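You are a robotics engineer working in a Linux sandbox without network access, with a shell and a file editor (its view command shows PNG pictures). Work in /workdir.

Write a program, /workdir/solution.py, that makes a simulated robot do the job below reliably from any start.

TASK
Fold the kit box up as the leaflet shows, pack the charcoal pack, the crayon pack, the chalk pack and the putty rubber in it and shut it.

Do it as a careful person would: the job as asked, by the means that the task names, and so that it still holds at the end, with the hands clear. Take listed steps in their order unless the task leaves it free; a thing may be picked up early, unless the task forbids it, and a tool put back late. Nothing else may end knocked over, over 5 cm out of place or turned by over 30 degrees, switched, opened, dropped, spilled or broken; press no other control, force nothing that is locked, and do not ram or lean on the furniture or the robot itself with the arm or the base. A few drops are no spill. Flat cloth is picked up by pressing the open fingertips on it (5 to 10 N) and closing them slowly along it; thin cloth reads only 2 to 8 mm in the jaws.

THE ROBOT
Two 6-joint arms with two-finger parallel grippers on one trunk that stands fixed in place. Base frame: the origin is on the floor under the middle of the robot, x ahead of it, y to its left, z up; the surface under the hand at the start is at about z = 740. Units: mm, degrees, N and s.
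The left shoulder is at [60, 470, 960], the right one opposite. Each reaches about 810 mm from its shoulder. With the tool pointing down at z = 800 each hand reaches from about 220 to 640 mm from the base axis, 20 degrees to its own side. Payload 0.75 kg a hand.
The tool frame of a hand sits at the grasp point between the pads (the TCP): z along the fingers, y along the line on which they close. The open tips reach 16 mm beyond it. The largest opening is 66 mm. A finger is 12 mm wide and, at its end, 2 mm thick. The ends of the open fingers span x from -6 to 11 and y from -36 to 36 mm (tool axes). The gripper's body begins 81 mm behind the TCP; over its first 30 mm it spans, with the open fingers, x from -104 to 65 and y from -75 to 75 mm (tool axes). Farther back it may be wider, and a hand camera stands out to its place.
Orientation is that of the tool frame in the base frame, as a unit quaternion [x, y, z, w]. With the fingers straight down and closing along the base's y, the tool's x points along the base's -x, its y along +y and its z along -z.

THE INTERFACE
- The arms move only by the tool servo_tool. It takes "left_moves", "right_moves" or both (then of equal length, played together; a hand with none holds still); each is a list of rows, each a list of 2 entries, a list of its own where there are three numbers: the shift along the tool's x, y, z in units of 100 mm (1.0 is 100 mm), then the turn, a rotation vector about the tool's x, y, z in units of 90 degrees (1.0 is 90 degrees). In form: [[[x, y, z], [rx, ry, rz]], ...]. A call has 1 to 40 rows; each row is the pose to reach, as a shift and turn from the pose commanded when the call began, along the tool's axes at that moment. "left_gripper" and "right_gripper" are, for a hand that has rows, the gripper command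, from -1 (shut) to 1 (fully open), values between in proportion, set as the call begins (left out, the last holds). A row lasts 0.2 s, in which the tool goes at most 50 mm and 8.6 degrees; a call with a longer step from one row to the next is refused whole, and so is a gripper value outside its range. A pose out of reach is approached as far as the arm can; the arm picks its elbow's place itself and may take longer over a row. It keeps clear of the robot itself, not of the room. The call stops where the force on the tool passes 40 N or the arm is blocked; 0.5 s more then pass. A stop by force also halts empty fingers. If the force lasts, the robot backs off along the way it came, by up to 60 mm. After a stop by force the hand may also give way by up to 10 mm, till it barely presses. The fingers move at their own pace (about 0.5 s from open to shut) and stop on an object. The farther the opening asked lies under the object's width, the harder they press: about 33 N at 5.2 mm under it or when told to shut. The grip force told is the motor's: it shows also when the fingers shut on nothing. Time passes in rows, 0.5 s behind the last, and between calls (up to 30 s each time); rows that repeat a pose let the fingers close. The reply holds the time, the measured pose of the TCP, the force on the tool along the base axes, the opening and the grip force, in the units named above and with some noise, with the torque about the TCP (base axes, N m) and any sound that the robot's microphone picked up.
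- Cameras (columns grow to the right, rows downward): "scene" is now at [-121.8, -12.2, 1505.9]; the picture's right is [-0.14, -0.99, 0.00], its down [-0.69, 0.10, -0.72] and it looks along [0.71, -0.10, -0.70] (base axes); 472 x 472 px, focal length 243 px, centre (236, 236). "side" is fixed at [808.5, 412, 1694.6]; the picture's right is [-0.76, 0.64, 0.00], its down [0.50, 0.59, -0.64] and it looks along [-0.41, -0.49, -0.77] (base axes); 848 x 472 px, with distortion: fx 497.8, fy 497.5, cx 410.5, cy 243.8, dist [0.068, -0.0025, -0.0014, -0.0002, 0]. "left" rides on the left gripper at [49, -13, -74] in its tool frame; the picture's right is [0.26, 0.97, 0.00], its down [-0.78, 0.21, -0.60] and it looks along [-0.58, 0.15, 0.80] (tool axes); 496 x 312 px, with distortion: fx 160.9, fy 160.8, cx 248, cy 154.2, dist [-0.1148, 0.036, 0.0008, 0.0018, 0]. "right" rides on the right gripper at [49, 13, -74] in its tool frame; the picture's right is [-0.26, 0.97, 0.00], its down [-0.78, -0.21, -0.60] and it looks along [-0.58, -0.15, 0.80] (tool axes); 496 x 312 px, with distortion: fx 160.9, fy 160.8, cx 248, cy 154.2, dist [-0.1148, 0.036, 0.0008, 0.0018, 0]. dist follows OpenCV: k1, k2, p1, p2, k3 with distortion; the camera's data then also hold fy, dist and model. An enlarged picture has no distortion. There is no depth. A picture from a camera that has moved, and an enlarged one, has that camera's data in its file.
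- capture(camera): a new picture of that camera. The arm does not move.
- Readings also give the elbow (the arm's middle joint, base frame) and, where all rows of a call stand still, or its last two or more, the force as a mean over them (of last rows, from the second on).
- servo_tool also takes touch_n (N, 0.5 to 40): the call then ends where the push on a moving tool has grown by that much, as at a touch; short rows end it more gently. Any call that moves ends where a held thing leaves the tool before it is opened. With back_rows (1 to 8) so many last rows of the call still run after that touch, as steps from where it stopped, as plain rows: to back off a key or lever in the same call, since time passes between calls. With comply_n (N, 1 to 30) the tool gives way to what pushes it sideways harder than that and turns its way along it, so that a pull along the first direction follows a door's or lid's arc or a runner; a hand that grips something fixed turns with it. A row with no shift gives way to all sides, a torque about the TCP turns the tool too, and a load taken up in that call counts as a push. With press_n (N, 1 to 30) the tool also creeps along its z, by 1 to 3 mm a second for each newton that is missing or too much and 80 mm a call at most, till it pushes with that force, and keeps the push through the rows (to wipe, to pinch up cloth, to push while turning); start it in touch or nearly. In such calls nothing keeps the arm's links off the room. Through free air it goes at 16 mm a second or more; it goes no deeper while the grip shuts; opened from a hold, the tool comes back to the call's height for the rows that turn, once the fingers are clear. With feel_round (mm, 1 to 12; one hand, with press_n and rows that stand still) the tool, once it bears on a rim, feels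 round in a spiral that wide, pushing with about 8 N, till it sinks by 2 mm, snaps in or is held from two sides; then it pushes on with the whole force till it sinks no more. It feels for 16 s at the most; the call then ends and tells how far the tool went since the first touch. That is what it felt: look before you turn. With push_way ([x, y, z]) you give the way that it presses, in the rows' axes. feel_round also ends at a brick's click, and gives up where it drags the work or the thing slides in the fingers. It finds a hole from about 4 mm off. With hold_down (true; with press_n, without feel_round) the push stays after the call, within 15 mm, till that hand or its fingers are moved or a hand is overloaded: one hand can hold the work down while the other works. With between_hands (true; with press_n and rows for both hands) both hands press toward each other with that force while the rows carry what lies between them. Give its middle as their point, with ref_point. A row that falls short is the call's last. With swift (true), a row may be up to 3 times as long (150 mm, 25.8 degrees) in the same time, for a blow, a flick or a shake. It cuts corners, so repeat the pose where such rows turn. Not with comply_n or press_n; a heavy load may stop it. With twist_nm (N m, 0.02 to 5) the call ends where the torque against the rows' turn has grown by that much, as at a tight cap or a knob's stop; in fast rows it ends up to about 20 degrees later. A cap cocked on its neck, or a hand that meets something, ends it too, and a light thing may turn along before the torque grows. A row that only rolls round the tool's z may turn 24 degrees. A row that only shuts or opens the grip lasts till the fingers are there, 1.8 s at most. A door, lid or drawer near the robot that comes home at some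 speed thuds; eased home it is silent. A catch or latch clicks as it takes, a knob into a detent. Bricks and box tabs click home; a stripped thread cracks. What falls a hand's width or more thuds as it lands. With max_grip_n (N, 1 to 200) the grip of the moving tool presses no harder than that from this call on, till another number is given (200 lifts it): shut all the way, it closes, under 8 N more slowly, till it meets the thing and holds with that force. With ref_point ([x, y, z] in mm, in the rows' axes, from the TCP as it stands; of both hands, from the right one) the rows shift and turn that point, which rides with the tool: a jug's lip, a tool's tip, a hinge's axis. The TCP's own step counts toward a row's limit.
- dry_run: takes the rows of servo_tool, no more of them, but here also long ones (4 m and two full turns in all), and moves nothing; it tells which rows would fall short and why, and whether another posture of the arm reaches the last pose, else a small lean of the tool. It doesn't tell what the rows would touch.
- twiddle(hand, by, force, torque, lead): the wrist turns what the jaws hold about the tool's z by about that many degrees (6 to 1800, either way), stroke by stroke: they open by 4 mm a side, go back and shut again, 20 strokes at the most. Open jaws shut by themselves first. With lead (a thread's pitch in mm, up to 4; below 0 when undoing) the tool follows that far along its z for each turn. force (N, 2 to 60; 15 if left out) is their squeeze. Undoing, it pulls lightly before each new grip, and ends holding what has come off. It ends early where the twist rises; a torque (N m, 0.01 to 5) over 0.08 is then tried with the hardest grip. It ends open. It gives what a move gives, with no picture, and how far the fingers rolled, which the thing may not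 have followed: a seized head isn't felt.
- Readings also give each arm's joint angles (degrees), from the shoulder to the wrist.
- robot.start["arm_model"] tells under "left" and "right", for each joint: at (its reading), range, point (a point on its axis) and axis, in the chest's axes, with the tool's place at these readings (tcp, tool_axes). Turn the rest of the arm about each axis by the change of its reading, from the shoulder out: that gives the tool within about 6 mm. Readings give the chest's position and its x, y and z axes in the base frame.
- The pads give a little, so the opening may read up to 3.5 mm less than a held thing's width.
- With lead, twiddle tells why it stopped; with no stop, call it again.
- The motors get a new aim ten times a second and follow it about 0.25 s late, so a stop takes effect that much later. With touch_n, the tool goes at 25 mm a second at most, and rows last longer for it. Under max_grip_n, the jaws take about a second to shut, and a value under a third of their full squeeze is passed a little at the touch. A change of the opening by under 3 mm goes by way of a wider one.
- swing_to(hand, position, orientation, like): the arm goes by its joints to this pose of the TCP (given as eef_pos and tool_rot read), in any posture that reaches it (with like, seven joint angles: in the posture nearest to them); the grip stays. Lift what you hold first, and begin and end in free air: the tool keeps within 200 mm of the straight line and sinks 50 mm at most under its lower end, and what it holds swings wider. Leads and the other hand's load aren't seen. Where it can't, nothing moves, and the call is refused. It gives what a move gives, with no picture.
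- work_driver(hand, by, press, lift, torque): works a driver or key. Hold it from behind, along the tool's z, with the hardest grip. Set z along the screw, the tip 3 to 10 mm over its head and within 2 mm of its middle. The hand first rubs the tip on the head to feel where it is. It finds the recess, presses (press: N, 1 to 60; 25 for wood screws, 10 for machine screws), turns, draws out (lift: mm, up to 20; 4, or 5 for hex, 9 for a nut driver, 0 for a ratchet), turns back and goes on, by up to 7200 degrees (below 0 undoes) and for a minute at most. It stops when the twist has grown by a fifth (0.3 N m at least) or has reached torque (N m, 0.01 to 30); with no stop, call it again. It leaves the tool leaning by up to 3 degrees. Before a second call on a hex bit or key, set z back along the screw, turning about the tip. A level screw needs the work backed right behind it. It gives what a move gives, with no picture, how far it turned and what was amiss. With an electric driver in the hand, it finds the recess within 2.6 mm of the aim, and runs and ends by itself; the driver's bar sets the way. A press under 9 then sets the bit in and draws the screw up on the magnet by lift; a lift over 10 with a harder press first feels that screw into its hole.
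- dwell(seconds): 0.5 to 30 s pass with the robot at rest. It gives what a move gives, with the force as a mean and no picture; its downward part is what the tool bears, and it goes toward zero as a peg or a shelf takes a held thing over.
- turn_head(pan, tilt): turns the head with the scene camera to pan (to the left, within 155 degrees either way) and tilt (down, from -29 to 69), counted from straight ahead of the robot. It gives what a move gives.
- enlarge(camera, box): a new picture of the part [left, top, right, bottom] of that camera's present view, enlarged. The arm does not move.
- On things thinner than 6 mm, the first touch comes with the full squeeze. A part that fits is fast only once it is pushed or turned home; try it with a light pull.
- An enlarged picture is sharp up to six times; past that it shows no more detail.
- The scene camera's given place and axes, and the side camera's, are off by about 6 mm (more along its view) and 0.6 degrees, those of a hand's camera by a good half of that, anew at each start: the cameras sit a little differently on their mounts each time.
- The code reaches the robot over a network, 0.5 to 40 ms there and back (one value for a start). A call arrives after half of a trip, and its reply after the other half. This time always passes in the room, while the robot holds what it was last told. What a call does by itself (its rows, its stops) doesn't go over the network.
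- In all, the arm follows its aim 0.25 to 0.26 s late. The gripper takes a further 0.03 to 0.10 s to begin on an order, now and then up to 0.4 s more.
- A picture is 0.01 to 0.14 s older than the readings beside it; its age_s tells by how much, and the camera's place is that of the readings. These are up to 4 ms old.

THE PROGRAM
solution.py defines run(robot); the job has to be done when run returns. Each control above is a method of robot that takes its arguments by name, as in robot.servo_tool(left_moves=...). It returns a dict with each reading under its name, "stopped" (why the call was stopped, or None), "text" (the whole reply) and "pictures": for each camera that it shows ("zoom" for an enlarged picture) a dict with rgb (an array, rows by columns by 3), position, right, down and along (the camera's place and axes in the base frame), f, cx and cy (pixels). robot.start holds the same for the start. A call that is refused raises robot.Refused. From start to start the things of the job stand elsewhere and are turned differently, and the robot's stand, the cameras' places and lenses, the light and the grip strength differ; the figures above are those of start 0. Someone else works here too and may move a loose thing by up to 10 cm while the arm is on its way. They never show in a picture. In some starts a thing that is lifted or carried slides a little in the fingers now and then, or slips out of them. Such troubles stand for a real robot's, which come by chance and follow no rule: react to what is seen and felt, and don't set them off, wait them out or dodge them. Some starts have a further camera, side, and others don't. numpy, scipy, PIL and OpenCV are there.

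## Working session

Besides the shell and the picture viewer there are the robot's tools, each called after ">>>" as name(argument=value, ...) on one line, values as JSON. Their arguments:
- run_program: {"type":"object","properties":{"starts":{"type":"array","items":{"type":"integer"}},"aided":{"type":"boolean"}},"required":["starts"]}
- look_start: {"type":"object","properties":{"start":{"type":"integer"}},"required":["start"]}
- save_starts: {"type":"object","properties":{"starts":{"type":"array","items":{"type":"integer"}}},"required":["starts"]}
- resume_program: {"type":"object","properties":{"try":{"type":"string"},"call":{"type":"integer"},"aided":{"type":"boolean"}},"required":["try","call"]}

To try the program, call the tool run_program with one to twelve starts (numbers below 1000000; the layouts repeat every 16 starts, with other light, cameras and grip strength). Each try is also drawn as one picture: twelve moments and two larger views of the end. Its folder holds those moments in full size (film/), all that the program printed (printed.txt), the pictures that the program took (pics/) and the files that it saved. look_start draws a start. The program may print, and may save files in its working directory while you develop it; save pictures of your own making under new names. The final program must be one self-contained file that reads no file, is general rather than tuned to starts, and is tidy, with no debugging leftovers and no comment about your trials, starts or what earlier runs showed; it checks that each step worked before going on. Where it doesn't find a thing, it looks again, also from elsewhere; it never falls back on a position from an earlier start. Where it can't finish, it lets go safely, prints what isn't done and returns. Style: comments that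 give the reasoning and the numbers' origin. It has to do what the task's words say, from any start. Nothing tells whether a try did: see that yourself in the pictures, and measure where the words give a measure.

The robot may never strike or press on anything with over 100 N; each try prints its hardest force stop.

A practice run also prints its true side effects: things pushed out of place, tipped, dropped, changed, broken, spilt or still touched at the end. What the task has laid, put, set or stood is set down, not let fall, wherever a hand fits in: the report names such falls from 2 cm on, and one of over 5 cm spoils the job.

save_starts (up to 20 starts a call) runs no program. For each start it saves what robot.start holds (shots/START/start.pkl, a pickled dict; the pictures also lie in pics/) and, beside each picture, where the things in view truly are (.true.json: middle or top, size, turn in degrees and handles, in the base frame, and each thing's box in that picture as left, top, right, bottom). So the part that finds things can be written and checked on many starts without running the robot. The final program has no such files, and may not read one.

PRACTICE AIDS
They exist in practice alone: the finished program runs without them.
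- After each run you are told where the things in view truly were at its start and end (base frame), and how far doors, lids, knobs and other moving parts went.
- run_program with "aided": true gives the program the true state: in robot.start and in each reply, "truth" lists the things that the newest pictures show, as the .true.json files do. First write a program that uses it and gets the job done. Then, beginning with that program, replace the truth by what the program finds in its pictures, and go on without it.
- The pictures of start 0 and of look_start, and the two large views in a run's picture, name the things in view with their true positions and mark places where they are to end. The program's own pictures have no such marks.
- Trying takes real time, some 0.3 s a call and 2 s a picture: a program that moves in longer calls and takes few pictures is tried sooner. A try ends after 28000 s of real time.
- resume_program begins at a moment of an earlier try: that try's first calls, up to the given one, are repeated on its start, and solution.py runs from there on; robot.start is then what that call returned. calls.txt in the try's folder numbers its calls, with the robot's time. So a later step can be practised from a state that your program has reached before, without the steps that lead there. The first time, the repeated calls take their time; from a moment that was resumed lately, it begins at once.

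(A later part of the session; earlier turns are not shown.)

```bash
cd /workdir && cat src/f_fold.py
```

```text
WIDTH = {'side+': 53, 'side-': 53, 'wing+': 45, 'wing-': 45, 'flap': 45, 'inner': 52}      # from crease to free edge
TILT, PRESS = 27., 25.                               # the tool's tilt and its press on the card in a crack
# A crease is stiff for its first 15 degrees and then gives way at a steady torque, so of several creases in a row
# only the most loaded one bends.  The tables give angles of the front wall, its top and the inner wall.
FRONT = 'front', 'top', 'inner'
LIFT = [(0, 1, 4), (10, 5, 9), (25, 8, 13), (50, 7, 12), (82, 5, 10)]       # with the edge on one finger's pad
# Under one fingertip; with how far from its crease the inner wall is touched, the tool's tilt, and the push.  The top
# has to press the ears down, and takes more load than the inner crease only as long as the tip is close to that.
ROLL = [(0, 1, 7, 13, 50, 0), (66, 3, 8, 13, 48, 3), (91, 5, 10, 13, 45, 6), (91, 45, 12, 12, 38, 14),
        (91, 94, 14, 12, 22, 16), (91, 80, 12, 33, 22, 3), (91, 95, 22, 35, 18, 7), (90, 96, 38, 38, 12, 8),
        (89, 96, 52, 41, 3, 9), (89, 96, 64, 44, -6, 11)]


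def stands(box):
    """Whether the front wall is up; unless the inner wall is down behind it, it springs back to about 50 degrees."""
    return box.angles['front'] > 75


def sprung(box):
    """Whether the front wall has been rolled, and has sprung open with some 55 degrees left in each crease."""
    return not stands(box) and box.angles['top'] + box.angles['inner'] > 80


class Folder(Handler):
    front_home = False

    def spots(self, name):
        """Places along a crease at which to take its panel, with their costs."""
        reach = 0 if name == 'inner' else 60 if 'side' in name else 30
        return [(spot, abs(spot) / 15) for spot in range(-reach, reach + 1, 30)]

    def anchors(self, name, boxes):
        """Ways to hold the box down while a panel at one of its ends is folded, and the panels that they touch."""
        if self.front_home:              # the packs may cover the base by now
            return self.holds('top', [(u, -158, abs(u) / 40) for u in (0, 40, -40, 70, -70)], boxes), NAMES[:10]
        end = np.sign(PANELS[name][1][1])
        spots = [(u, -end * v, abs(u) / 30 + v / 30) for u, v in product((0, 40, -40), (0, 30, 55))]
        return self.holds('base', spots, boxes), ['base']

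    def plan_crack(self, box, name):
        hinge, out, _ = box.crease(name)
        span = WIDTH[name] + 10

        def maker(spot, flip, lean):
            def pose(tilt, inward=0., down=0., shove=0.):
                """The tool is tilted about the inner fingertip, which stands 11 mm inside the crease."""
                tip = hinge + spot * np.cross(UP, out) - (11 + inward) * out + (HALF + 5.5 * abs(sind(lean))) * UP
                return tip_at(tip, tilted(out, tilt, flip) @ about_y(lean), -flip * span / 2, -down * UP - shove * out)
            return pose

        plans = [Plan(hand, [(make(-4, -7), box), (make(TILT, TILT / 5), box)], span, abs(lean) / 6 + cost, make)
                 for hand, (spot, cost), flip, lean in product(self.hands, self.spots(name), (1, -1), (0, 12, -12))
                 for make in [maker(spot, flip, lean)]]
        return self.best(plans, NAMES)

    def crack(self, name):
        """Gives a flat panel a first bend, after which its edge stays high enough for a fingertip to get under it.

        One fingertip presses the card down beside the crease, the other is closed on the cut edge and takes it up by
        friction as the tool tilts.  The edge slips at about 1.5 degrees for each newton on it, and 30 degrees are
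        needed.  So the hand also shoves the box along the table: then the friction of the arm's joints cannot take
        the force off the edge.
        """
        box = self.known.box
        plan = self.plan_crack(box, name)
        hand, pose, span, out = plan.hand, plan.make, plan.opening, box.crease(name)[1]
        level = -np.degrees(np.arcsin(CARD_TOP / span))              # one tip on the card, the other on the table
        start, seat = (shifted(pose(level - 2, inward), span * sind(2) * UP) for inward in (-7, 0))
        self.make_room(plan)
        self.arrive((hand, start, span))
        # The outer tip first runs along the table against the edge, which puts the inner one right whatever the error.
        self.move(hand, [shifted(start, 7 * UP), start], step=14)
        self.move(hand, [start._replace(push=-2 * UP), seat._replace(push=-2 * UP - 3 * out)], step=4)
        self.move(hand, [pose(level - 1, 0, 4, 3), pose(level - 1, 0, PRESS, 6)])
        down = PRESS + np.clip(PRESS - 1 - hand.force[2], 0, 12)     # a stretched arm loses much of it to friction
        # The load passes to the inner tip while the fingers close slowly, so that the outer one bites low on the edge.
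        way = [pose(tilt, 0, down, 8) for tilt in np.linspace(level - .7, level + 2, 6)]
        self.move(hand, way, span - 18, max_grip_n=4)
        tilts = np.r_[level + 2:3:.7, 3:TILT:1.4, [TILT] * 8]
        way = [pose(tilt, tilt / 5, down, 10) for tilt in tilts]
        self.move(hand, way[:8], span - 22, max_grip_n=15)
        self.move(hand, way[8:])
        self.trace(hand, 'tilted', name, True)
        slipped = hand.width < WIDTH[name] - 10
        self.move(hand, [shifted(hand.now, 0)._replace(push=-5 * UP)])
        self.move(hand, [shifted(hand.aim, 0), shifted(hand.aim, 12 * UP)], span, max_grip_n=200)
        self.move(hand, [hand.backed(hand.aim)])
        self.known.set_crease(name, 2 if slipped else 11, 4)

    def plan_sweep(self, box, name, held):
        (hinge, out, _), parent = box.crease(name), PANELS[name][0]

        def maker(spot, flip, lean, tilt):
            R = tilted(-out, tilt, -flip) @ about_y(lean)
            face = out * sind(tilt + 4) + UP * cosd(tilt + 4)            # the pad leans out by 4 degrees

            def pose(angle, along=0., across=0.):
                """The fingertip reaches 13 mm past the edge, and pushes along the panel and across it."""
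                e, n = out * cosd(angle) + UP * sind(angle), UP * cosd(angle) - out * sind(angle)
                edge = hinge + spot * np.cross(UP, out) + WIDTH[name] * e - HALF * n
                tip = edge - 13 * (face if angle < 86 - tilt else e)
                tip[2] = max(tip[2], TABLE)
                return tip_at(tip + 5.5 * abs(sind(lean)) * (face if angle < 90 else -n), R, flip * SLACK / 2,
                              across * n - along * e)
            return pose

        start = box.angles[name]
        stages = [(angle, box.but({name: angle})) for angle in (40, 75, 110, held) if angle > start]
        strokes = [Plan(hand, [(shifted(make(start), 10 * out), box)] + [(make(angle), b) for angle, b in stages],
                        SLACK, abs(lean) / 10 + cost + (14 - tilt) / 5, make)
                   for hand, (spot, cost), flip, lean, tilt
                   in product(self.hands, self.spots(name), (1, -1), (0, 20, -20, 35, -35), (7, 14))
                   for make in [maker(spot, flip, lean, tilt)]]
        # The other hand presses on the neighbouring panel, clear of where this one comes down.
        (u, v), (du, dv) = PANELS[name][1:3]
        spots = [(u - far * du + aside * dv, v - far * dv + aside * du, far / 30 + abs(aside) / 15)
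                 for far, aside in product((75, 110, 140), (0, 30, -30, 55, -55, 78, -78))]
        return self.best_pair(strokes, [n for n in NAMES if hangs_on(n, name)] + [parent],
                              self.holds(parent, spots, [box] + [b for _, b in stages]), [parent])

    def sweep(self, name, wanted, held):
        """Bends a panel on over with the pad of one finger, so far that it springs back to the wanted angle."""
        box = self.known.box
        stroke, hold = self.plan_sweep(box, name, held)
        hand, pose, out, start = stroke.hand, stroke.make, box.crease(name)[1], box.angles[name]
        spot = self.take_places(stroke, hold, shifted(stroke.stations[0][0], UP))
        arc = np.linspace(start, held, int((held - start) / 8) + 2)
        force = 14.
        way = [pose(angle, 5 * (angle < 55), min(2 + (angle - start) / 7, force)) for angle in arc]
        self.held_move(hand, spot, way, step=8)
        for _ in range(4):               # the crease creeps; the arm gives way by about 1 mm a newton
            miss = (pose(held).p - hand.now.p) @ (UP * cosd(held) - out * sind(held))
            force = np.clip(force + miss, 0, 26)
            self.held_move(hand, spot, [pose(held, 0, force)] * (14 if 'side' in name else 7))
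        self.trace(hand, 'held %.0f by %.1f N' % (held, force), name, True)
        self.held_move(hand, spot, [pose(angle) for angle in np.linspace(held, wanted - 15, 7)], step=14)
        self.let_go()
        self.known.set_crease(name, wanted, 12)
        for ear in CREASES:
            if PANELS[ear][0] == name:           # their feet were pressed on the front and back walls
                self.known.set_crease(ear, -18, 15)

    def plan_ear(self, box, name, held):
        hinge, out, inward = box.crease(name)
        rise, start = np.cross(out, inward) * np.sign(np.cross(out, inward)[2]), box.angles[name]

        def maker(swings, lean, flip):
            def pose(angle, force=0., clear=0.):
                """A high push would tip the side wall in, and the ear's foot would catch in the next crease."""
                e, n = out * cosd(angle) + inward * sind(angle), inward * cosd(angle) - out * sind(angle)
                swing, far = np.interp(angle, (25, 100), swings), np.interp(angle, (25, 70), (52, 46))
                R = tilted(-out * cosd(swing) - unit(inward * [1, 1, 0]) * sind(swing), lean, flip)
                return against(hinge - 17 * rise + far * e - HALF * n, n, R, 0, force, clear)
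            return pose

        stages = [(angle, box.but({name: angle})) for angle in (25, 60, 100, held) if angle > start]
        strokes = [Plan(hand, [(make(start, 0, 18), box)] + [(make(angle), b) for angle, b in stages], 0,
                        (first + 40) / 4 + abs(last - 20) / 10 + (lean - 33) / 5, make)
                   for hand, first, last, lean, flip
                   in product(self.hands, (-40, -25, -10, 5), (0, 20), (33, 42), (1, -1))
                   for make in [maker((first, last), lean, flip)]]
        # The fingers have to come down behind the ear without touching it.
        strokes = [plan for plan in strokes
                   if self.room(plan.hand.spheres(plan.stations[0][0], 0), box, ['front', 'back']) > 2]
        return self.best_pair(strokes, [name, PANELS[name][0], 'base', 'front', 'back', *self.stowed],
                              *self.anchors(name, [b for _, b in stages[-2:]]))

    def fold_ear(self, name, wanted, held):
        """Pushes an ear round its upright crease with the shut fingers, tips first."""
        box = self.known.box
        stroke, hold = self.plan_ear(box, name, held)
        hand, pose, start = stroke.hand, stroke.make, box.angles[name]
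        spot = self.take_places(stroke, hold, stroke.stations[0][0])
        force = 5.
        self.held_move(hand, spot, [pose(angle, force * (angle - start) / (held - start))
                                    for angle in np.linspace(start, held, int((held - start) / 8) + 2)])
        for _ in range(4):
            miss = (pose(held).p - hand.now.p) @ pose(held, 1).push
            force = np.clip(force + miss, -4, 14)
            self.held_move(hand, spot, [pose(held, force)] * 7)
        self.trace(hand, 'held %.0f by %.1f N' % (held, force), [name, PANELS[name][0]], True)
        self.held_move(hand, spot, [pose(angle) for angle in np.linspace(held, wanted - 25, 6)], step=14)
        self.let_go()
        self.known.set_crease(name, wanted, 10)
        self.unsettle(PANELS[name][0])

    def unsettle(self, *names):
        """A push on a neighbour moves a crease within its play of some 8 degrees."""
        self.known.loosen(names, 4)

    def plan_hook(self, box, name):
        hinge, out, inward = box.crease(name)
        rise, start = np.cross(out, inward) * np.sign(np.cross(out, inward)[2]), box.angles[name]

        def maker(R):
            def pose(angle, force=0., clear=0.):
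                """The shut fingers meet the top edge 13 mm behind their end, where they are some 14 mm thick."""
                e, n = out * cosd(angle) + inward * sind(angle), inward * cosd(angle) - out * sind(angle)
                return tip_at(hinge + 24 * rise + 33 * e - (9 + clear) * n + 14 * R[:, 2], R, 0, force * n)
            return pose

        strokes = [Plan(hand, [(make(start, 0, 14), box), (make(20), box.but({name: 20}))], 0, cost, make)
                   for hand in self.hands for R, cost in leaning(hand, hinge, (0, 15, 28, 38), (0, 30, -30))
                   for make in [maker(R)]]
        return self.best_pair(strokes, [name], *self.anchors(name, [box]))

    def hook_ear(self, name):
        """Draws an ear that is bent backward in by its top edge; from behind it, the hand would be out of reach."""
        box = self.known.box
        stroke, hold = self.plan_hook(box, name)
        hand, pose = stroke.hand, stroke.make
        spot = self.take_places(stroke, hold, stroke.stations[0][0])
        self.held_move(hand, spot, [pose(angle, 3) for angle in np.r_[box.angles[name]:20:8, [20] * 12]])
        self.trace(hand, 'hooked', [name], True)
        self.held_move(hand, spot, [pose(-5, 0, 3)])
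        self.let_go()
        self.known.set_crease(name, 0, 10)
        self.unsettle(PANELS[name][0])

    def plan_square(self, box):
        def plans(name):
            hinge, out, _ = box.crease(name)
            away = (WIDTH[name] * max(cosd(box.angles[name]), 0) + 14) * out
            for hand, v, tilt, flip, lean in product(self.hands, (0, 50, -50), (0, 12), (1, -1), (0, 20, -20)):
                # The finger's back slopes by 22 degrees, and meets the wall's top edge 15 mm over the tip.
                point = hinge + v * np.cross(UP, out) + 38 * UP + (15 * sind(22 - tilt) - 5) * out
                pose = against(point, -out, tilted(-out, tilt, flip) @ about_y(lean))
                yield Plan(hand, [(pose, box), (shifted(pose, away), box)], 0, abs(v) / 30 + abs(lean) / 10)

        return self.best_pair(plans('side+'), NAMES, plans('side-'), NAMES)

    def square_sides(self):
        """Pushes both sides upright at once.  A crease has some 8 degrees of play, which folding the ears takes up
        outward; then the ears stand too high for the front to be rolled over them."""
        plans = self.plan_square(self.known.box)
        hands = [plan.hand for plan in plans]
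        inner, outer = zip(*([pose for pose, _ in plan.stations] for plan in plans))
        self.arrive(*((hand, pose, 0) for hand, pose in zip(hands, outer)))
        self.move_together(hands, [outer], 18)
        self.move_together(hands, [inner] * 4, 6)
        for hand in hands: self.trace(hand, 'squared', ['side+', 'side-'], True)
        self.move_together(hands, [outer])
        self.let_go()
        for name in ('side+', 'side-'):
            self.known.set_crease(name, 90, 2)

    def plan_raise(self, box):
        inward = box.way(0, 1)
        pad = UP * sind(41) - inward * cosd(41)                          # up along the lower finger's pad

        def maker(u, flip, lean):
            def lift(stage, along=0., across=0.):
                """Pose with the inner wall's edge on the lower finger's pad, and the box as it is then."""
                b = box.but(dict(zip(FRONT, along_table(LIFT, stage))))
                edge, (_, to_crease, normal) = b.on('inner', u, -213, -HALF), b.frames['inner'][0].T
                # The tip reaches 14 mm past the edge or to the table, along the wall once that is steeper than the pad.
                past = 14 * to_crease if to_crease[2] < -pad[2] else -min(14, (edge[2] - TABLE - 1) / pad[2]) * pad
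                return tip_at(edge + past + 5.5 * abs(sind(lean)) * pad, tilted(inward, 45, flip) @ about_y(lean),
                              -flip * SLACK / 2, along * to_crease + across * normal), b
            return lift

        strokes = [Plan(hand, [(shifted(lift(0)[0], -12 * inward), box), lift(2), lift(4)],
                        SLACK, abs(lean) / 6 + abs(u) / 15, lift)
                   for hand, u, flip, lean in product(self.hands, (0, 15, -15), (1, -1), (0, 12, -12))
                   for lift in [maker(u, flip, lean)]]
        return self.best_pair(strokes, NAMES, *self.anchors('front', [b for _, b in strokes[0].stations]))

    def raise_front(self):
        """Lifts the front wall by the inner wall's edge, so far that both fingers can then get behind it."""
        box = self.known.box
        stroke, hold = self.plan_raise(box)
        hand, lift, inward = stroke.hand, stroke.make, box.way(0, 1)
        spot = self.take_places(stroke, hold, stroke.stations[0][0])
        self.held_move(hand, spot, [lift(0, 3)[0]], step=2.5)            # the flat card is hard to a push along it
        self.held_move(hand, spot, [lift(k, 3 * (k < 1.5), 1 + 1.5 * k)[0] for k in np.linspace(0, 2, 9)], step=6)
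        self.trace(hand, 'lift 2', FRONT, True)
        self.held_move(hand, spot, [lift(k, 0, 1 + 1.5 * k)[0] for k in np.r_[2:4:.25, [4] * 20]])
        self.trace(hand, 'lift 4', FRONT, True)
        self.held_move(hand, spot, [lift(3)[0], lift(2.6)[0], shifted(lift(2.6)[0], -50 * inward)], step=20)
        self.let_go()
        for name, angle in zip(FRONT, (42, 1, 9)):
            self.known.set_crease(name, angle, 8)

    def pincher(self, box, u, flip, lean):
        def pinch(v, height, opening, down=0., out=0.):
            """The fingers straddle the front wall, leaning in so that the inner one touches with its tip at v."""
            R = tilted(box.way(0, 1), -8, flip) @ about_y(lean)
            return tip_at(box.at(u, v, height + 5.5 * abs(sind(lean))), R, flip * opening / 2, box.way(0, -out, -down))
        return pinch

    def propper(self, box, u, flip, lean):
        def prop(angle, clear=0.):
            """Pose and box with the lower fingertip on the front wall, and the upper one over the inner wall."""
            b = box.but({'front': angle})
            point = b.on('front', u, np.interp(angle, (50, 90), (-144, -135)), -HALF)
            return against(point, b.frames['front'][0][:, 2], tilted(box.way(0, 1), 48, flip) @ about_y(lean),
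                           -flip * 30, 0 if clear else 5, clear), b
        return prop

    def plan_roll(self, box):
        """A wall that stands has been rolled before and is only seated again."""
        inward, start = box.way(0, 1), [box.angles[name] for name in FRONT]
        table = [(*np.maximum(row[:3], np.minimum(start, (91, 60, 45) if i else 180)), *row[3:])
                 for i, row in enumerate(ROLL)]

        def roller(box, u, flip, lean):
            def roll(stage, more=0., clear=0.):
                """Pose, box and opening with the upper tip on the inner wall and the lower behind the front wall."""
                *angles, far, tilt, force = along_table(table, stage)
                b = box.but(dict(zip(FRONT, angles)))
                point, normal = b.on('inner', u, -161.4 - far, -HALF), b.frames['inner'][0][:, 2]
                opening = np.interp(stage, (2, 2.01, 4, 4.01, 6, 6.01), (34, 26, 26, 46, 46, 40))
                R = tilted(inward, tilt, flip) @ about_y(lean)
                pose = against(point, normal, R, flip * opening / 2, force + more, clear)
                # Once the inner wall is level, the push on it no longer holds the front wall up.
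                return pose._replace(push=pose.push + np.interp(stage, (3, 4, 5, 6), (0, 7, 4, 0)) * inward), b, opening
            return roll

        strokes, seated = [], box.but(dict.fromkeys(FRONT, 90))
        for hand, u, flip, lean in product(self.hands, (0, 20, -20), (1, -1), (0, 15, -15)):
            roll, prop, pinch = (make(box, u, flip, lean) for make in (roller, self.propper, self.pincher))
            first, *later = ([prop(start[0], 6), prop(90), roll(7)[:2]] if sprung(box) else
                             [(roll(0, 0, 20)[0], box)] + [roll(stage)[:2] for stage in (2, 4, 7)])
            stations = [] if stands(box) else [(shifted(first[0], -45 * first[0].R[:, 2]), box), first, *later]
            strokes.append(Plan(hand, stations + [(pinch(-76, 5, 40), seated), (pinch(-93.5, 5, 24), seated)],
                                40, abs(lean) / 6 + abs(u) / 15, (roll, prop, pinch)))
        return self.best_pair(strokes, NAMES, *self.anchors('front', [box, seated]))

    def roll_front(self):
        """Raises the front wall, and rolls its top and the inner wall over the ears till the tabs are home."""
        box = self.known.box
        stroke, hold = self.plan_roll(box)
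        hand, (roll, prop, pinch) = stroke.hand, stroke.make
        spot = self.take_places(stroke, hold, stroke.stations[0][0])

        def follow(stages, more=0.):
            way = [roll(stage, more)[0] for stage in stages]
            self.held_move(hand, spot, way, roll(stages[-1])[2], hold_n=FIRM, max_grip_n=200)

        if sprung(box):                  # a push on the bent inner wall would jam it on the ears
            self.held_move(hand, spot, [stroke.stations[1][0]], 60, step=18)
            angles = np.r_[box.angles['front']:90:6, [90] * 3]
            self.held_move(hand, spot, [prop(angle)[0] for angle in angles], hold_n=FIRM)
            self.trace(hand, 'propped', FRONT, True)
            follow([6, 6])
            self.trace(hand, 'slid', FRONT, True)
        elif not stands(box):
            self.held_move(hand, spot, [stroke.stations[1][0]], roll(0)[2], step=18)
            follow(np.linspace(0, 2, 8))
            self.trace(hand, 'upright', FRONT + ('front ear+', 'front ear-', 'side+', 'side-'), True)
            follow(np.linspace(2.1, 4, 12))
            more, (pose, bent, _) = 0., roll(4)
            for _ in range(5):
                self.trace(hand, 'top by %.0f' % more, FRONT + ('front ear+', 'front ear-', 'side+', 'side-'), True)
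                miss = (pose.p - hand.now.p) @ bent.frames['inner'][0][:, 2]
                if miss < 2:
                    break
                more = min(more + miss, 8)
                follow([4] * 9, more)
            follow([4.5, 5, 5.5, 6])
            self.trace(hand, 'slid', FRONT, True)
        if not stands(box):
            follow([6.5, 7, 7.5, 8, 8.5, 9, 9, 9])
            self.trace(hand, 'rolled', FRONT, True)
        self.seat_front(hand, spot, pinch)

    def seat_front(self, hand, spot, pinch):
        """The tabs scrape the base from 21 degrees on, and only a pinch at the wall's foot gets them over their slots.

        The pinch also keeps them from dropping, so then one fingertip holds the wall there and strokes it down.
        """
        go = partial(self.held_move, hand, spot, step=4, hold_n=FIRM)
        go([pinch(-76, 4, 40, 8, 8)] * 3, 40, hold_n=HOLD, max_grip_n=200)
        self.trace(hand, 'low', FRONT, True)
        go([pinch(v, 5, v + 107.5, 2, 10) for v in (-76, -81, -87, -92) + (-93.5,) * 6], 0, step=7, hold_n=HOLD)
        self.trace(hand, 'pinched', FRONT, True)
        go([pinch(-93.5, 6, 14, 0, 18)] * 2)
        go([pinch(-93.5, 6, 24, 0, 18)] * 4 + [pinch(-93.5, 6, 24, 10, 22)] * 8 + [pinch(-93.5, 3, 24, 14, 22)] * 6,
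           24, step=6)
        self.trace(hand, 'one finger', FRONT, True)
        for _ in range(3):
            if self.clicks < 2:
                go([pinch(-93.5, 3, 24, 0, 7)] + [pinch(-93.5, 17, 24, -4, 7)] * 3 + [pinch(-93.5, 17, 24, 0, 22)] * 3
                   + [pinch(-93.5, 11, 24, 14, 22)] * 6 + [pinch(-93.5, 3, 24, 14, 22)] * 3, step=3)
                self.trace(hand, 'stroked', FRONT, True)
        go([pinch(-93.5, 5, 24)] * 2, hold_n=HOLD)
        go([hand.aim] * 2 + [hand.backed(hand.aim)], OPEN, step=20, hold_n=HOLD)
        self.let_go()
        for name, angle in zip(FRONT, (90, 80, 100)):
            self.known.set_crease(name, angle, 8)

    def plan_press(self, box, v=-96.5):
        return self.best([Plan(hand, [(tip_at(box.at(0, v, 58), R), box)], 30, abs(tilt) / 3)
                          for hand, tilt, flip in product(self.hands, (0, 12, -12), (1, -1))
                          for R in [tilted(box.way(1, 0), 0, flip) @ about_y(tilt)]], NAMES)

    def press_front(self):
        """Presses on the front wall's top with both fingertips, which takes the tabs through their slots."""
        plan = self.plan_press(self.known.box)
        hand, top = plan.hand, plan.stations[0][0]
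        self.make_room(plan)
        self.arrive((hand, shifted(top, -30 * UP), plan.opening))
        self.move(hand, [shifted(top, 10 * UP), top], step=12)
        for force in (14, 28):
            self.move(hand, [top._replace(push=-force * UP)] * 4)
        self.trace(hand, 'pressed', FRONT, True)
        self.move(hand, [top, hand.backed(top)])
        for name in FRONT:
            self.known.set_crease(name, 90, 4)
```

```bash
cd /workdir && cat src/h_packs.py src/d2_look.py
```

```text
# ---------------------------------------------------------------------------------------------------- packing
# Where the blank and the low-leaning hands pass while it is folded, with its front toward +y: x and y from, to.
WORK_ZONE = np.array([(190, 635, -390, 270), (275, 560, 270, 350), (335, 505, 350, 390)])
# The rows of packs lie across the box, 11 mm apart for a fingertip, and keep clear of the wings (|u| < 79).  For each
# row its width, and for each pack in it its middle toward the robot and its yaw.  Next to an ear the rubber has to be
# gripped along its row, so it has a gap on that side too, and lies near the robot, where the hand need not lean.
ROWS = [(36, {'charcoal pack': (0, 0)}), (52, {'crayon pack': (12, 0)}),
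        (46, {'chalk pack': (-30, 0), 'putty rubber': (45, 90)})]


def carried(pose, pack, goal):
    """The pose that is to the pack at the goal as this one is to the pack here."""
    R = goal.axes @ pack.axes.T
    return Pose(goal.origin + R @ (pose.p - pack.origin), R @ pose.R)


class Packer(Closer):

    def seek(self, name):
        """Looks for a pack with the scene camera, and then with the hands', also where the plate or the box hide it."""
        self.overview()
        box = self.known.box
        spots = [(hand, np.array([x, y * hand.side, TABLE])) for x, y in
                 ((215, 420), (215, 200), (560, 480), (600, 200), (380, 560), (300, 50)) for hand in self.hands]
        for hand, spot in spots + [(hand, box.at(0, 0)) for hand in self.hands]:
            if name in self.packs:
                return
            self.park(self.other(hand))
            for pose in self.viewpoints(hand, [spot], 1):
                self.travel(hand, pose, OPEN, height=85)
                self.note_packs(self.picture(hand.name), [name])
        if name not in self.packs:
            raise Trouble('the %s is not to be seen' % name)

    def plan_carry(self, pack, goals, box):
        """The grip on a pack that also lets the hand lay it down at one of the goals (pack, cost), either way round."""
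        plans, leans = [], (0, 10, -10, 20, -20, 32, -32)
        for hand, axis, flip, lean, off in product(self.hands, (1, 0), (1, -1), leans, (0, .18, -.18)):
            tip = pack.origin + off * pack.size[1 - axis] * pack.axes[:, 1 - axis] + (4 + 5.5 * abs(sind(lean))) * UP
            take = tip_at(tip, tool_frame(-UP, flip * pack.axes[:, axis]) @ about_y(lean))
            if pack.size[axis] < OPEN - 10 and hand.margin(take) > 0:
                # In the box, the fingers have most room in the middle, between the ears.
                more = abs(lean) / 5 + 10 * abs(off)
                plans += [Plan(hand, [(take, box), (put, box)], pack.size[axis] + 6,
                               cost + more + self.in_box(put.p) * abs(box.local(put.p)[0]) / 5, laid)
                          for goal, cost in goals for laid in (goal, Pack(goal.name, goal.origin, goal.yaw + 180))
                          for put in [carried(take, pack, laid)]]
        return self.best(plans, [pack.name, 'base', 'lid', *(FRONT if box.angles['front'] < 8 else ())])

    def measure(self, hand, pack):
        """Enters where the hand's camera shows a pack to be, near where it is thought to be."""
        view = self.picture(hand.name)
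        found = fit_pack(view, view.pose(self.known.state), pack, self.known.box)
        if found is None:
            self.packs.pop(pack.name, None)
            raise Trouble('the %s is not where it was' % pack.name)
        self.packs[pack.name] = found
        return found

    def carry(self, name, goals):
        """Picks a pack up and lays it down at one of the goals."""
        for _ in range(3):
            pack = self.packs[name]
            plan = self.plan_carry(pack, goals, self.known.box)
            hand, take = plan.hand, plan.stations[0][0]
            self.make_room(plan)
            self.bring([(hand, hand.backed(take), OPEN)])
            found = self.measure(hand, pack)
            take = carried(take, pack, Pack(name, found.origin, pack.yaw + wrap(found.yaw - pack.yaw, 180)))
            if np.linalg.norm(found.origin - pack.origin) < 12 and abs(wrap(found.yaw - pack.yaw, 180)) < 12:
                break
        else:
            raise Trouble('the %s does not stay where it is' % name)
        width = plan.opening - 6
        wide = max([opening for opening in np.minimum(width + np.array([12, 18, 26]), OPEN)
                    if self.room(hand.spheres(take, opening), touched=[name, 'base', 'lid']) > 0], default=plan.opening)
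        self.move(hand, [shifted(take, 25 * UP)], wide)
        self.lower(hand, take)
        self.move(hand, [take] * 7, 0, max_grip_n=20)
        self.trace(hand, 'gripped ' + name)
        # Length and width of the nearly square rubber are easily mistaken, and either will do.
        width = min((size for size in pack.size[:2] if abs(size - width) < 10),
                    key=lambda size: abs(size - 1.5 - hand.width))
        centres, radii = self.packs.pop(name).spheres()
        hand.load = Load(((centres - take.p) @ take.R, radii), width, take)
        self.set_down(hand, plan.stations[1][0])
        self.measure(hand, plan.make)

    def lower(self, hand, pose, way=()):
        """Goes slowly down to a pose (after a way, if given), and makes sure that nothing has held the hand up."""
        down = [row[0] for row in in_rows([way[-1] if way else hand.aim], [[pose]] * 2, 10, 7.5)]
        self.move(hand, [*way, *down], step=45)
        if hand.now.p[2] > pose.p[2] + 7:
            raise Trouble('the %s hand has met something' % hand.name)

    def check_load(self, hand):
        """The pads give by up to 3.5 mm."""
        if not -6 < hand.width - hand.load.width < 4:
            raise Trouble('the pack is not in the %s hand' % hand.name)

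    def low_way(self, hand, goal):
        """Poses that end over the goal and rise only where something is in the way; none if there is no such way."""
        poses = [row[0] for row in in_rows([hand.aim], [[pose] for pose in self.route(hand, goal, 0, 0)], 15, 2.5)]
        poses = [shifted(pose, (min(hand.aim.p[2], goal.p[2]) - pose.p[2]) * UP) for pose in poses]
        rises = [next((rise for rise in range(0, 120, 6) if self.clearance(hand, shifted(pose, rise * UP)) > 14), 120)
                 for pose in poses]
        # A row spans three poses, so each is as high as its three neighbours on either side have to be.
        way = [shifted(pose, max(rises[max(i - 3, 0):i + 4]) * UP) for i, pose in enumerate(poses)]
        if max(rises) < 120 and min(map(hand.margin, way)) > 0:
            return way[::3] + way[-1:] * 3
        return []

    def set_down(self, hand, put):
        """Carries the load and lays it down at a pose.  It is kept low, so that it comes to no harm if it slips."""
        self.check_load(hand)
        self.move(hand, [shifted(hand.aim, max(0, hand.load.taken.p[2] + 24 - hand.aim.p[2]) * UP)], step=14)
        self.check_load(hand)
        over = shifted(put, (36 if self.in_box(put.p) else 24) * UP)         # in the box, well below the walls' top
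        way = self.low_way(hand, over)
        if not way:
            self.move(hand, [hand.backed(shifted(hand.aim, -24 * UP))], step=14)
            self.bring([(hand, hand.backed(put), None)])
        self.lower(hand, over, way)
        self.check_load(hand)
        self.lower(hand, shifted(put, 6 * UP))
        self.move(hand, [put._replace(push=-2 * UP)] * 2, step=3)
        self.trace(hand, 'laid')
        self.release(hand)

    def release(self, hand):
        hand.load = None
        self.move(hand, [shifted(hand.aim, 0)] * 3, hand.width + 9, max_grip_n=200)
        self.move(hand, [shifted(hand.aim, 22 * UP), hand.backed(hand.aim)], step=14)
        self.move(hand, [hand.aim], OPEN)

    def in_box(self, point):
        return self.known.box.angles['side+'] > 45 and np.all(np.abs(self.known.box.local(point)[:2]) < 100)

    def intrusion(self, pack, goal):
        """How far a pack reaches into the work zone, or into the way by which the box is to slide to a goal."""
        box, (x, y, _) = self.known.box, pack.spheres()[0].T[..., None]
        y, (x0, x1, y0, y1) = y * np.sign(goal.way(0, -1)[1]), WORK_ZONE.T
        return max(np.max(np.min([x - x0, x1 - x, y - y0, y1 - y], 0)) + 9,
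                   30 - min(np.min(box.toward(goal, k).gaps(pack.spheres())) for k in np.linspace(0, 1, 7)))

    def free_spots(self, name, goal):
        """The free spots on the table (pack, cost) that are most out of the way, near the pack and easy to reach."""
        here, (near, right, left), found = self.packs[name], self.table, []
        for x, y, yaw in product(range(260, 631, 37), range(-620, 621, 20), (0, 90)):
            pack = Pack(name, (x, y, TABLE), yaw)
            spheres, corners = pack.spheres(), pack.corners()
            if (abs(y) > 280 and corners[:, 0].min() > max(near + 15, 225) and self.leaflet_gap(spheres) > 45
                    and right + 15 < corners[:, 1].min() and corners[:, 1].max() < left - 15
                    and all(np.min(other.gaps(spheres)) > 35 for other in self.packs.values() if other is not here)
                    and np.min(self.known.box.gaps(spheres)) > 30):
                reach = np.linalg.norm((pack.origin - shoulder(np.sign(y)))[:2])
                found.append((pack, max(self.intrusion(pack, goal), -15) / 2 + max(abs(reach - 400) - 110, 0) / 10
                              + np.linalg.norm(pack.origin - here.origin) / 80 + 30 * (y * here.origin[1] < 0)))
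        return sorted(found, key=lambda spot: spot[1])[:10]

    def set_aside(self, name, goal):
        """Moves a pack to a free spot; one that no hand can grip is slid toward the middle of a hand's range."""
        spots, origin = self.free_spots(name, goal), self.packs[name].origin
        try:
            self.carry(name, spots)
        except NoPlan:
            self.slide(name, [70 * unit([400, 450 * hand.side, origin[2]] - origin) for hand in self.hands])

    def slide(self, name, shifts):
        """Slides a pack under the shut fingertips, by the shift that is given for the hand that does it."""
        top, box = self.packs[name].at([0, 0, 1]), self.known.box
        plan = self.best([Plan(hand, [(shut_tip(top + k * shift, R), box) for k in (0, 1)], 0, cost)
                          for hand, shift in zip(self.hands, shifts)
                          for R, cost in leaning(hand, top, (0, 20, 35, 50), (0, 30, -30))], [name])
        hand, (start, end) = plan.hand, [pose for pose, _ in plan.stations]
        self.make_room(plan)
        self.bring([(hand, hand.backed(start), 0)])
        self.move(hand, [shifted(start, 8 * UP), start._replace(push=-8 * UP), end._replace(push=-8 * UP)], step=12)
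        self.move(hand, [end, hand.backed(end)])
        del self.packs[name]

    def slots(self, box):
        """Where each pack is to lie; if it can be, each hand fills the row at its own end of the box."""
        if not self.stowed:
            charcoal, chalk = (box.local(self.packs[name].origin)[1] for name in ('charcoal pack', 'chalk pack'))
            self.rows = ROWS if charcoal < chalk else ROWS[::-1]
        # The first row leaves room for a finger behind the front wall.
        slots, v, near = {}, -64, -np.sign(box.way(1, 0)[0])
        for width, row in self.rows:
            slots.update({name: Pack(name, box.at(near * u, v + width / 2, CARD_TOP), box.yaw + yaw)
                          for name, (u, yaw) in row.items()})
            v += width + 11
        return slots

    def stow(self, name):
        self.stowed.pop(name, None)
        self.carry(name, [(self.slots(self.known.box)[name], 0)])
        self.enter(self.packs[name])

    def enter(self, pack):
        """Counts a pack as stowed if it lies clear of where the wings and the flap come down."""
        box = self.known.box
        u, v, _ = box.local(pack.corners()).T
        if np.all((np.abs(u) < 79) & (v > -80) & (v < 102)):
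            self.stowed[pack.name] = box.local(pack.origin), pack.yaw - box.yaw


# ---------------------------------------------------------------------------------------------------- looking
class Watcher(Rig):
    """Keeps the estimate of the box and of the arms' calibration up to date."""

    def __init__(self, robot):
        super().__init__(robot)
        self.dice = np.random.default_rng(0)
        self.tints = {}                  # the card's colour in each camera
        self.last_view = {hand.name: self.view_of(hand.name, robot.start['pictures'][hand.name]) for hand in self.hands}

    def view_of(self, camera, picture):
        spheres = [np.concatenate(part) for part in zip(*(hand.spheres() for hand in self.hands))]
        joints = None if camera == 'scene' else self.hands[camera == 'right'].read
        return View(camera, picture, joints, spheres, self.tints.get(camera))

    def picture(self, camera):
        self.last_view[camera] = self.view_of(camera, self.call('capture', camera=camera)['pictures'][camera])
        return self.last_view[camera]

    def close_up(self, points):
        """An enlarged scene picture of the part that holds these points."""
        whole = self.last_view['scene']
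        pixels = whole.pixels(whole.pose(self.known.state), points)
        half = min(np.ptp(pixels, axis=0).max() / 2 + 6, whole.size.min() / 2)
        middle = np.clip((pixels.min(0) + pixels.max(0)) / 2, half, whole.size - half)
        reply = self.call('enlarge', camera='scene', box=[int(n) for n in np.r_[middle - half, middle + half]])
        return self.view_of('scene', reply['pictures']['zoom'])

    def viewpoints(self, hand, targets, count):
        """Poses, drawn at random, from which the hand's camera looks at one of the targets."""
        view = self.last_view[hand.name]
        p, R = arm_chain(hand.side, view.joints)[:2]
        eye, axes = (view.told[0] - p) @ R, R.T @ view.told[1]
        poses = []
        for _ in range(40 * count):
            R = turn(np.r_[self.dice.normal(0, 17, 2), 0]) @ about_z(self.dice.uniform(0, 360)) @ about_y(170)
            # The fingers fill the picture's lower middle, so the target is put above them.
            sight = axes @ unit([self.dice.uniform(-.3, .3), -.15, 1]) * self.dice.uniform(190, 290)
            pose = Pose(targets[self.dice.integers(len(targets))] - R @ (eye + sight), R)
            if pose.p[2] > TABLE + 85 and hand.margin(pose) > 6 and self.clearance(hand, pose) > 45:
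                poses.append(pose)
                if len(poses) == count:
                    break
        return poses

    def survey(self, hand, targets, count, views):
        """Adds hand camera pictures to the views, taken from where they tell most that is not known yet."""
        information = np.linalg.inv(self.known.cov) + sum(self.known.promise(view) for view in views)
        options = []
        for pose in self.viewpoints(hand, targets, 16 + 4 * count):
            joints = arm_joints(hand.side, pose.p, pose.R)[0]
            view = self.last_view[hand.name].moved(joints - hand.zero, [np.concatenate(part) for part in zip(
                hand.spheres(pose), self.other(hand).spheres())])
            options.append((pose, joints, self.known.promise(view)))
        while options and count:
            worth = [np.linalg.slogdet(information + gain)[1] - np.abs(joints - hand.joints).max() / 150
                     for _, joints, gain in options]
            pose, _, gain = options.pop(int(np.argmax(worth)))
            try:
                self.travel(hand, pose, OPEN, height=85)
            except NoWay:
                continue
            information, count = information + gain, count - 1
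            views.append(self.picture(hand.name))

    def update(self, views, reaches, guesses=None):
        """Corrects the estimate by the views, if much of the outline, lengthwise and across, fits the result."""
        prior, first = deepcopy(self.known), None
        if guesses is not None:
            first = prior.scan(views, prior.fit(views, (20, 12, 8))[0], guesses, self.leaflet)
            # A crease that is far from where it was meant to be must not be drawn back there.
            for i, name in enumerate(CREASES, CREASE_AT):
                if abs(first[i] - prior.state[i]) > 2 * np.sqrt(prior.cov[i, i]) + 3:
                    prior.set_crease(name, first[i], 8)
        state, cov, wanted, fitting = prior.fit(views, reaches, first)
        if not all(np.sum(facing[fitting]) > max(8, .4 * np.sum(facing[wanted])) for facing in (ALONG, ~ALONG)):
            return False
        self.known.state, self.known.cov = state, cov
        return True

    def locate(self, view, guesses):
        """Puts the box where a scene view shows it, in one of the guessed shapes if that fits clearly better."""
        pose, box = view.pose(self.known.state), self.known.box
        find, cover = partial(find_box, table_map(view, pose), pose[0]), Silhouette(view, pose, self.leaflet).cover
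        turns = np.arange(-48, 49, 3) if self.box_found else np.arange(-180, 180, 3)
        share, found = find(box, turns)
        if guesses:
            rough = max((find(box.but(guess), np.arange(-12, 13, 6))[1] for guess in guesses), key=cover)
            other = find(rough, turns)
            if cover(other[1]) > 1.06 * cover(found):
                share, found = other
        if share > .5:
            self.box_found = True
            self.known.place_box(*found.origin[:2], found.yaw)
            for name in CREASES:
                if found.angles[name] != box.angles[name]:
                    self.known.set_crease(name, found.angles[name])
        return share > .5

    def overview(self, guesses=()):
        """With the arms out of the way, finds the box anywhere on the table, and the packs that are in sight."""
        self.park_both()
        for tilt in (55, 45, 65):
            self.call('turn_head', pan=0, tilt=tilt)
            view = self.picture('scene')
            if self.locate(view, guesses):
                pose = view.pose(self.known.state)
                self.table, self.leaflet = find_table(view, pose), find_leaflet(view, pose) or self.leaflet
                self.note_packs(view, [name for name in PACKS if name not in self.stowed])
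                return view
        raise Trouble('the box is not to be seen')

    def note_packs(self, view, names):
        """Enters those of the packs that a view shows elsewhere than they were thought to be."""
        kinds = table_map(view, view.pose(self.known.state), 9)
        for name in names:
            pack = find_pack(kinds, name, self.table)
            if pack and (name not in self.packs or np.linalg.norm((pack.origin - self.packs[name].origin)[:2]) > 25):
                self.packs[name] = self.laid(pack)

    def laid(self, pack):
        """The pack at the height of what it lies on."""
        on_card = np.isfinite(self.known.box.first_hit(pack.origin + 12 * UP, -UP[None])[0])
        return Pack(pack.name, np.r_[pack.origin[:2], TABLE + 2 * HALF * on_card], pack.yaw)

    def calibrate(self):
        """The flat blank is a known pattern: views of it give the joints' zeros and the cameras' places."""
        self.overview()
        box = self.known.box
        views = [self.close_up(box.edges()[0])]
        for hand in self.hands:
            self.survey(hand, [box.at(u, v) for u in (-70, 70) for v in (-120, 0, 150, 300)], 6, views)
            self.park(hand)
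        if not self.update(views, (40, 30, 20, 12, 8, 5, 3)):
            raise Trouble('the pictures do not fit the blank')
        self.tints = {camera: np.median([view.tint for view in views if view.camera == camera], 0)
                      for camera in {view.camera for view in views}}
        self.packs = {}
        self.look()

    def look(self, guesses=()):
        """Measures where the box is and how its creases stand; if the pictures do not fit, with more of them."""
        for count in (1, 2, 3):
            self.overview(guesses)
            box = self.known.box
            views = [self.close_up(box.edges()[0])]
            doubt = np.diag(self.known.cov)[CREASE_AT:]
            targets = [box.at(0, 0), box.at(0, 200)] + [box.crease(name)[0] for name, d in zip(CREASES, doubt) if d > 9]
            for hand in self.hands:
                self.survey(hand, targets, count, views)
            if self.update(views, (12, 8, 5, 3), guesses):
                for name, (place, yaw) in self.stowed.items():
                    self.packs[name] = Pack(name, self.known.box.at(*place), self.known.box.yaw + yaw)
                return views
            self.known.loosen(CREASES, 4)
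        raise Trouble('the pictures do not fit the box')

    def confirm(self, hand):
        """Before a hand comes down: nobody has moved the box since the last look."""
        before = self.known.box
        views = [self.close_up(before.edges()[0]), self.picture(hand.name)]
        state, _, wanted, fitting = self.known.fit(views, (6, 4, 3))
        moved = np.linalg.norm(box_of(state).edges()[0] - before.edges()[0], axis=1).max()
        if moved > 6 or any(np.sum(facing[fitting]) < .3 * np.sum(facing[wanted]) - 3 for facing in (ALONG, ~ALONG)):
            raise Trouble('the box has been moved')
```

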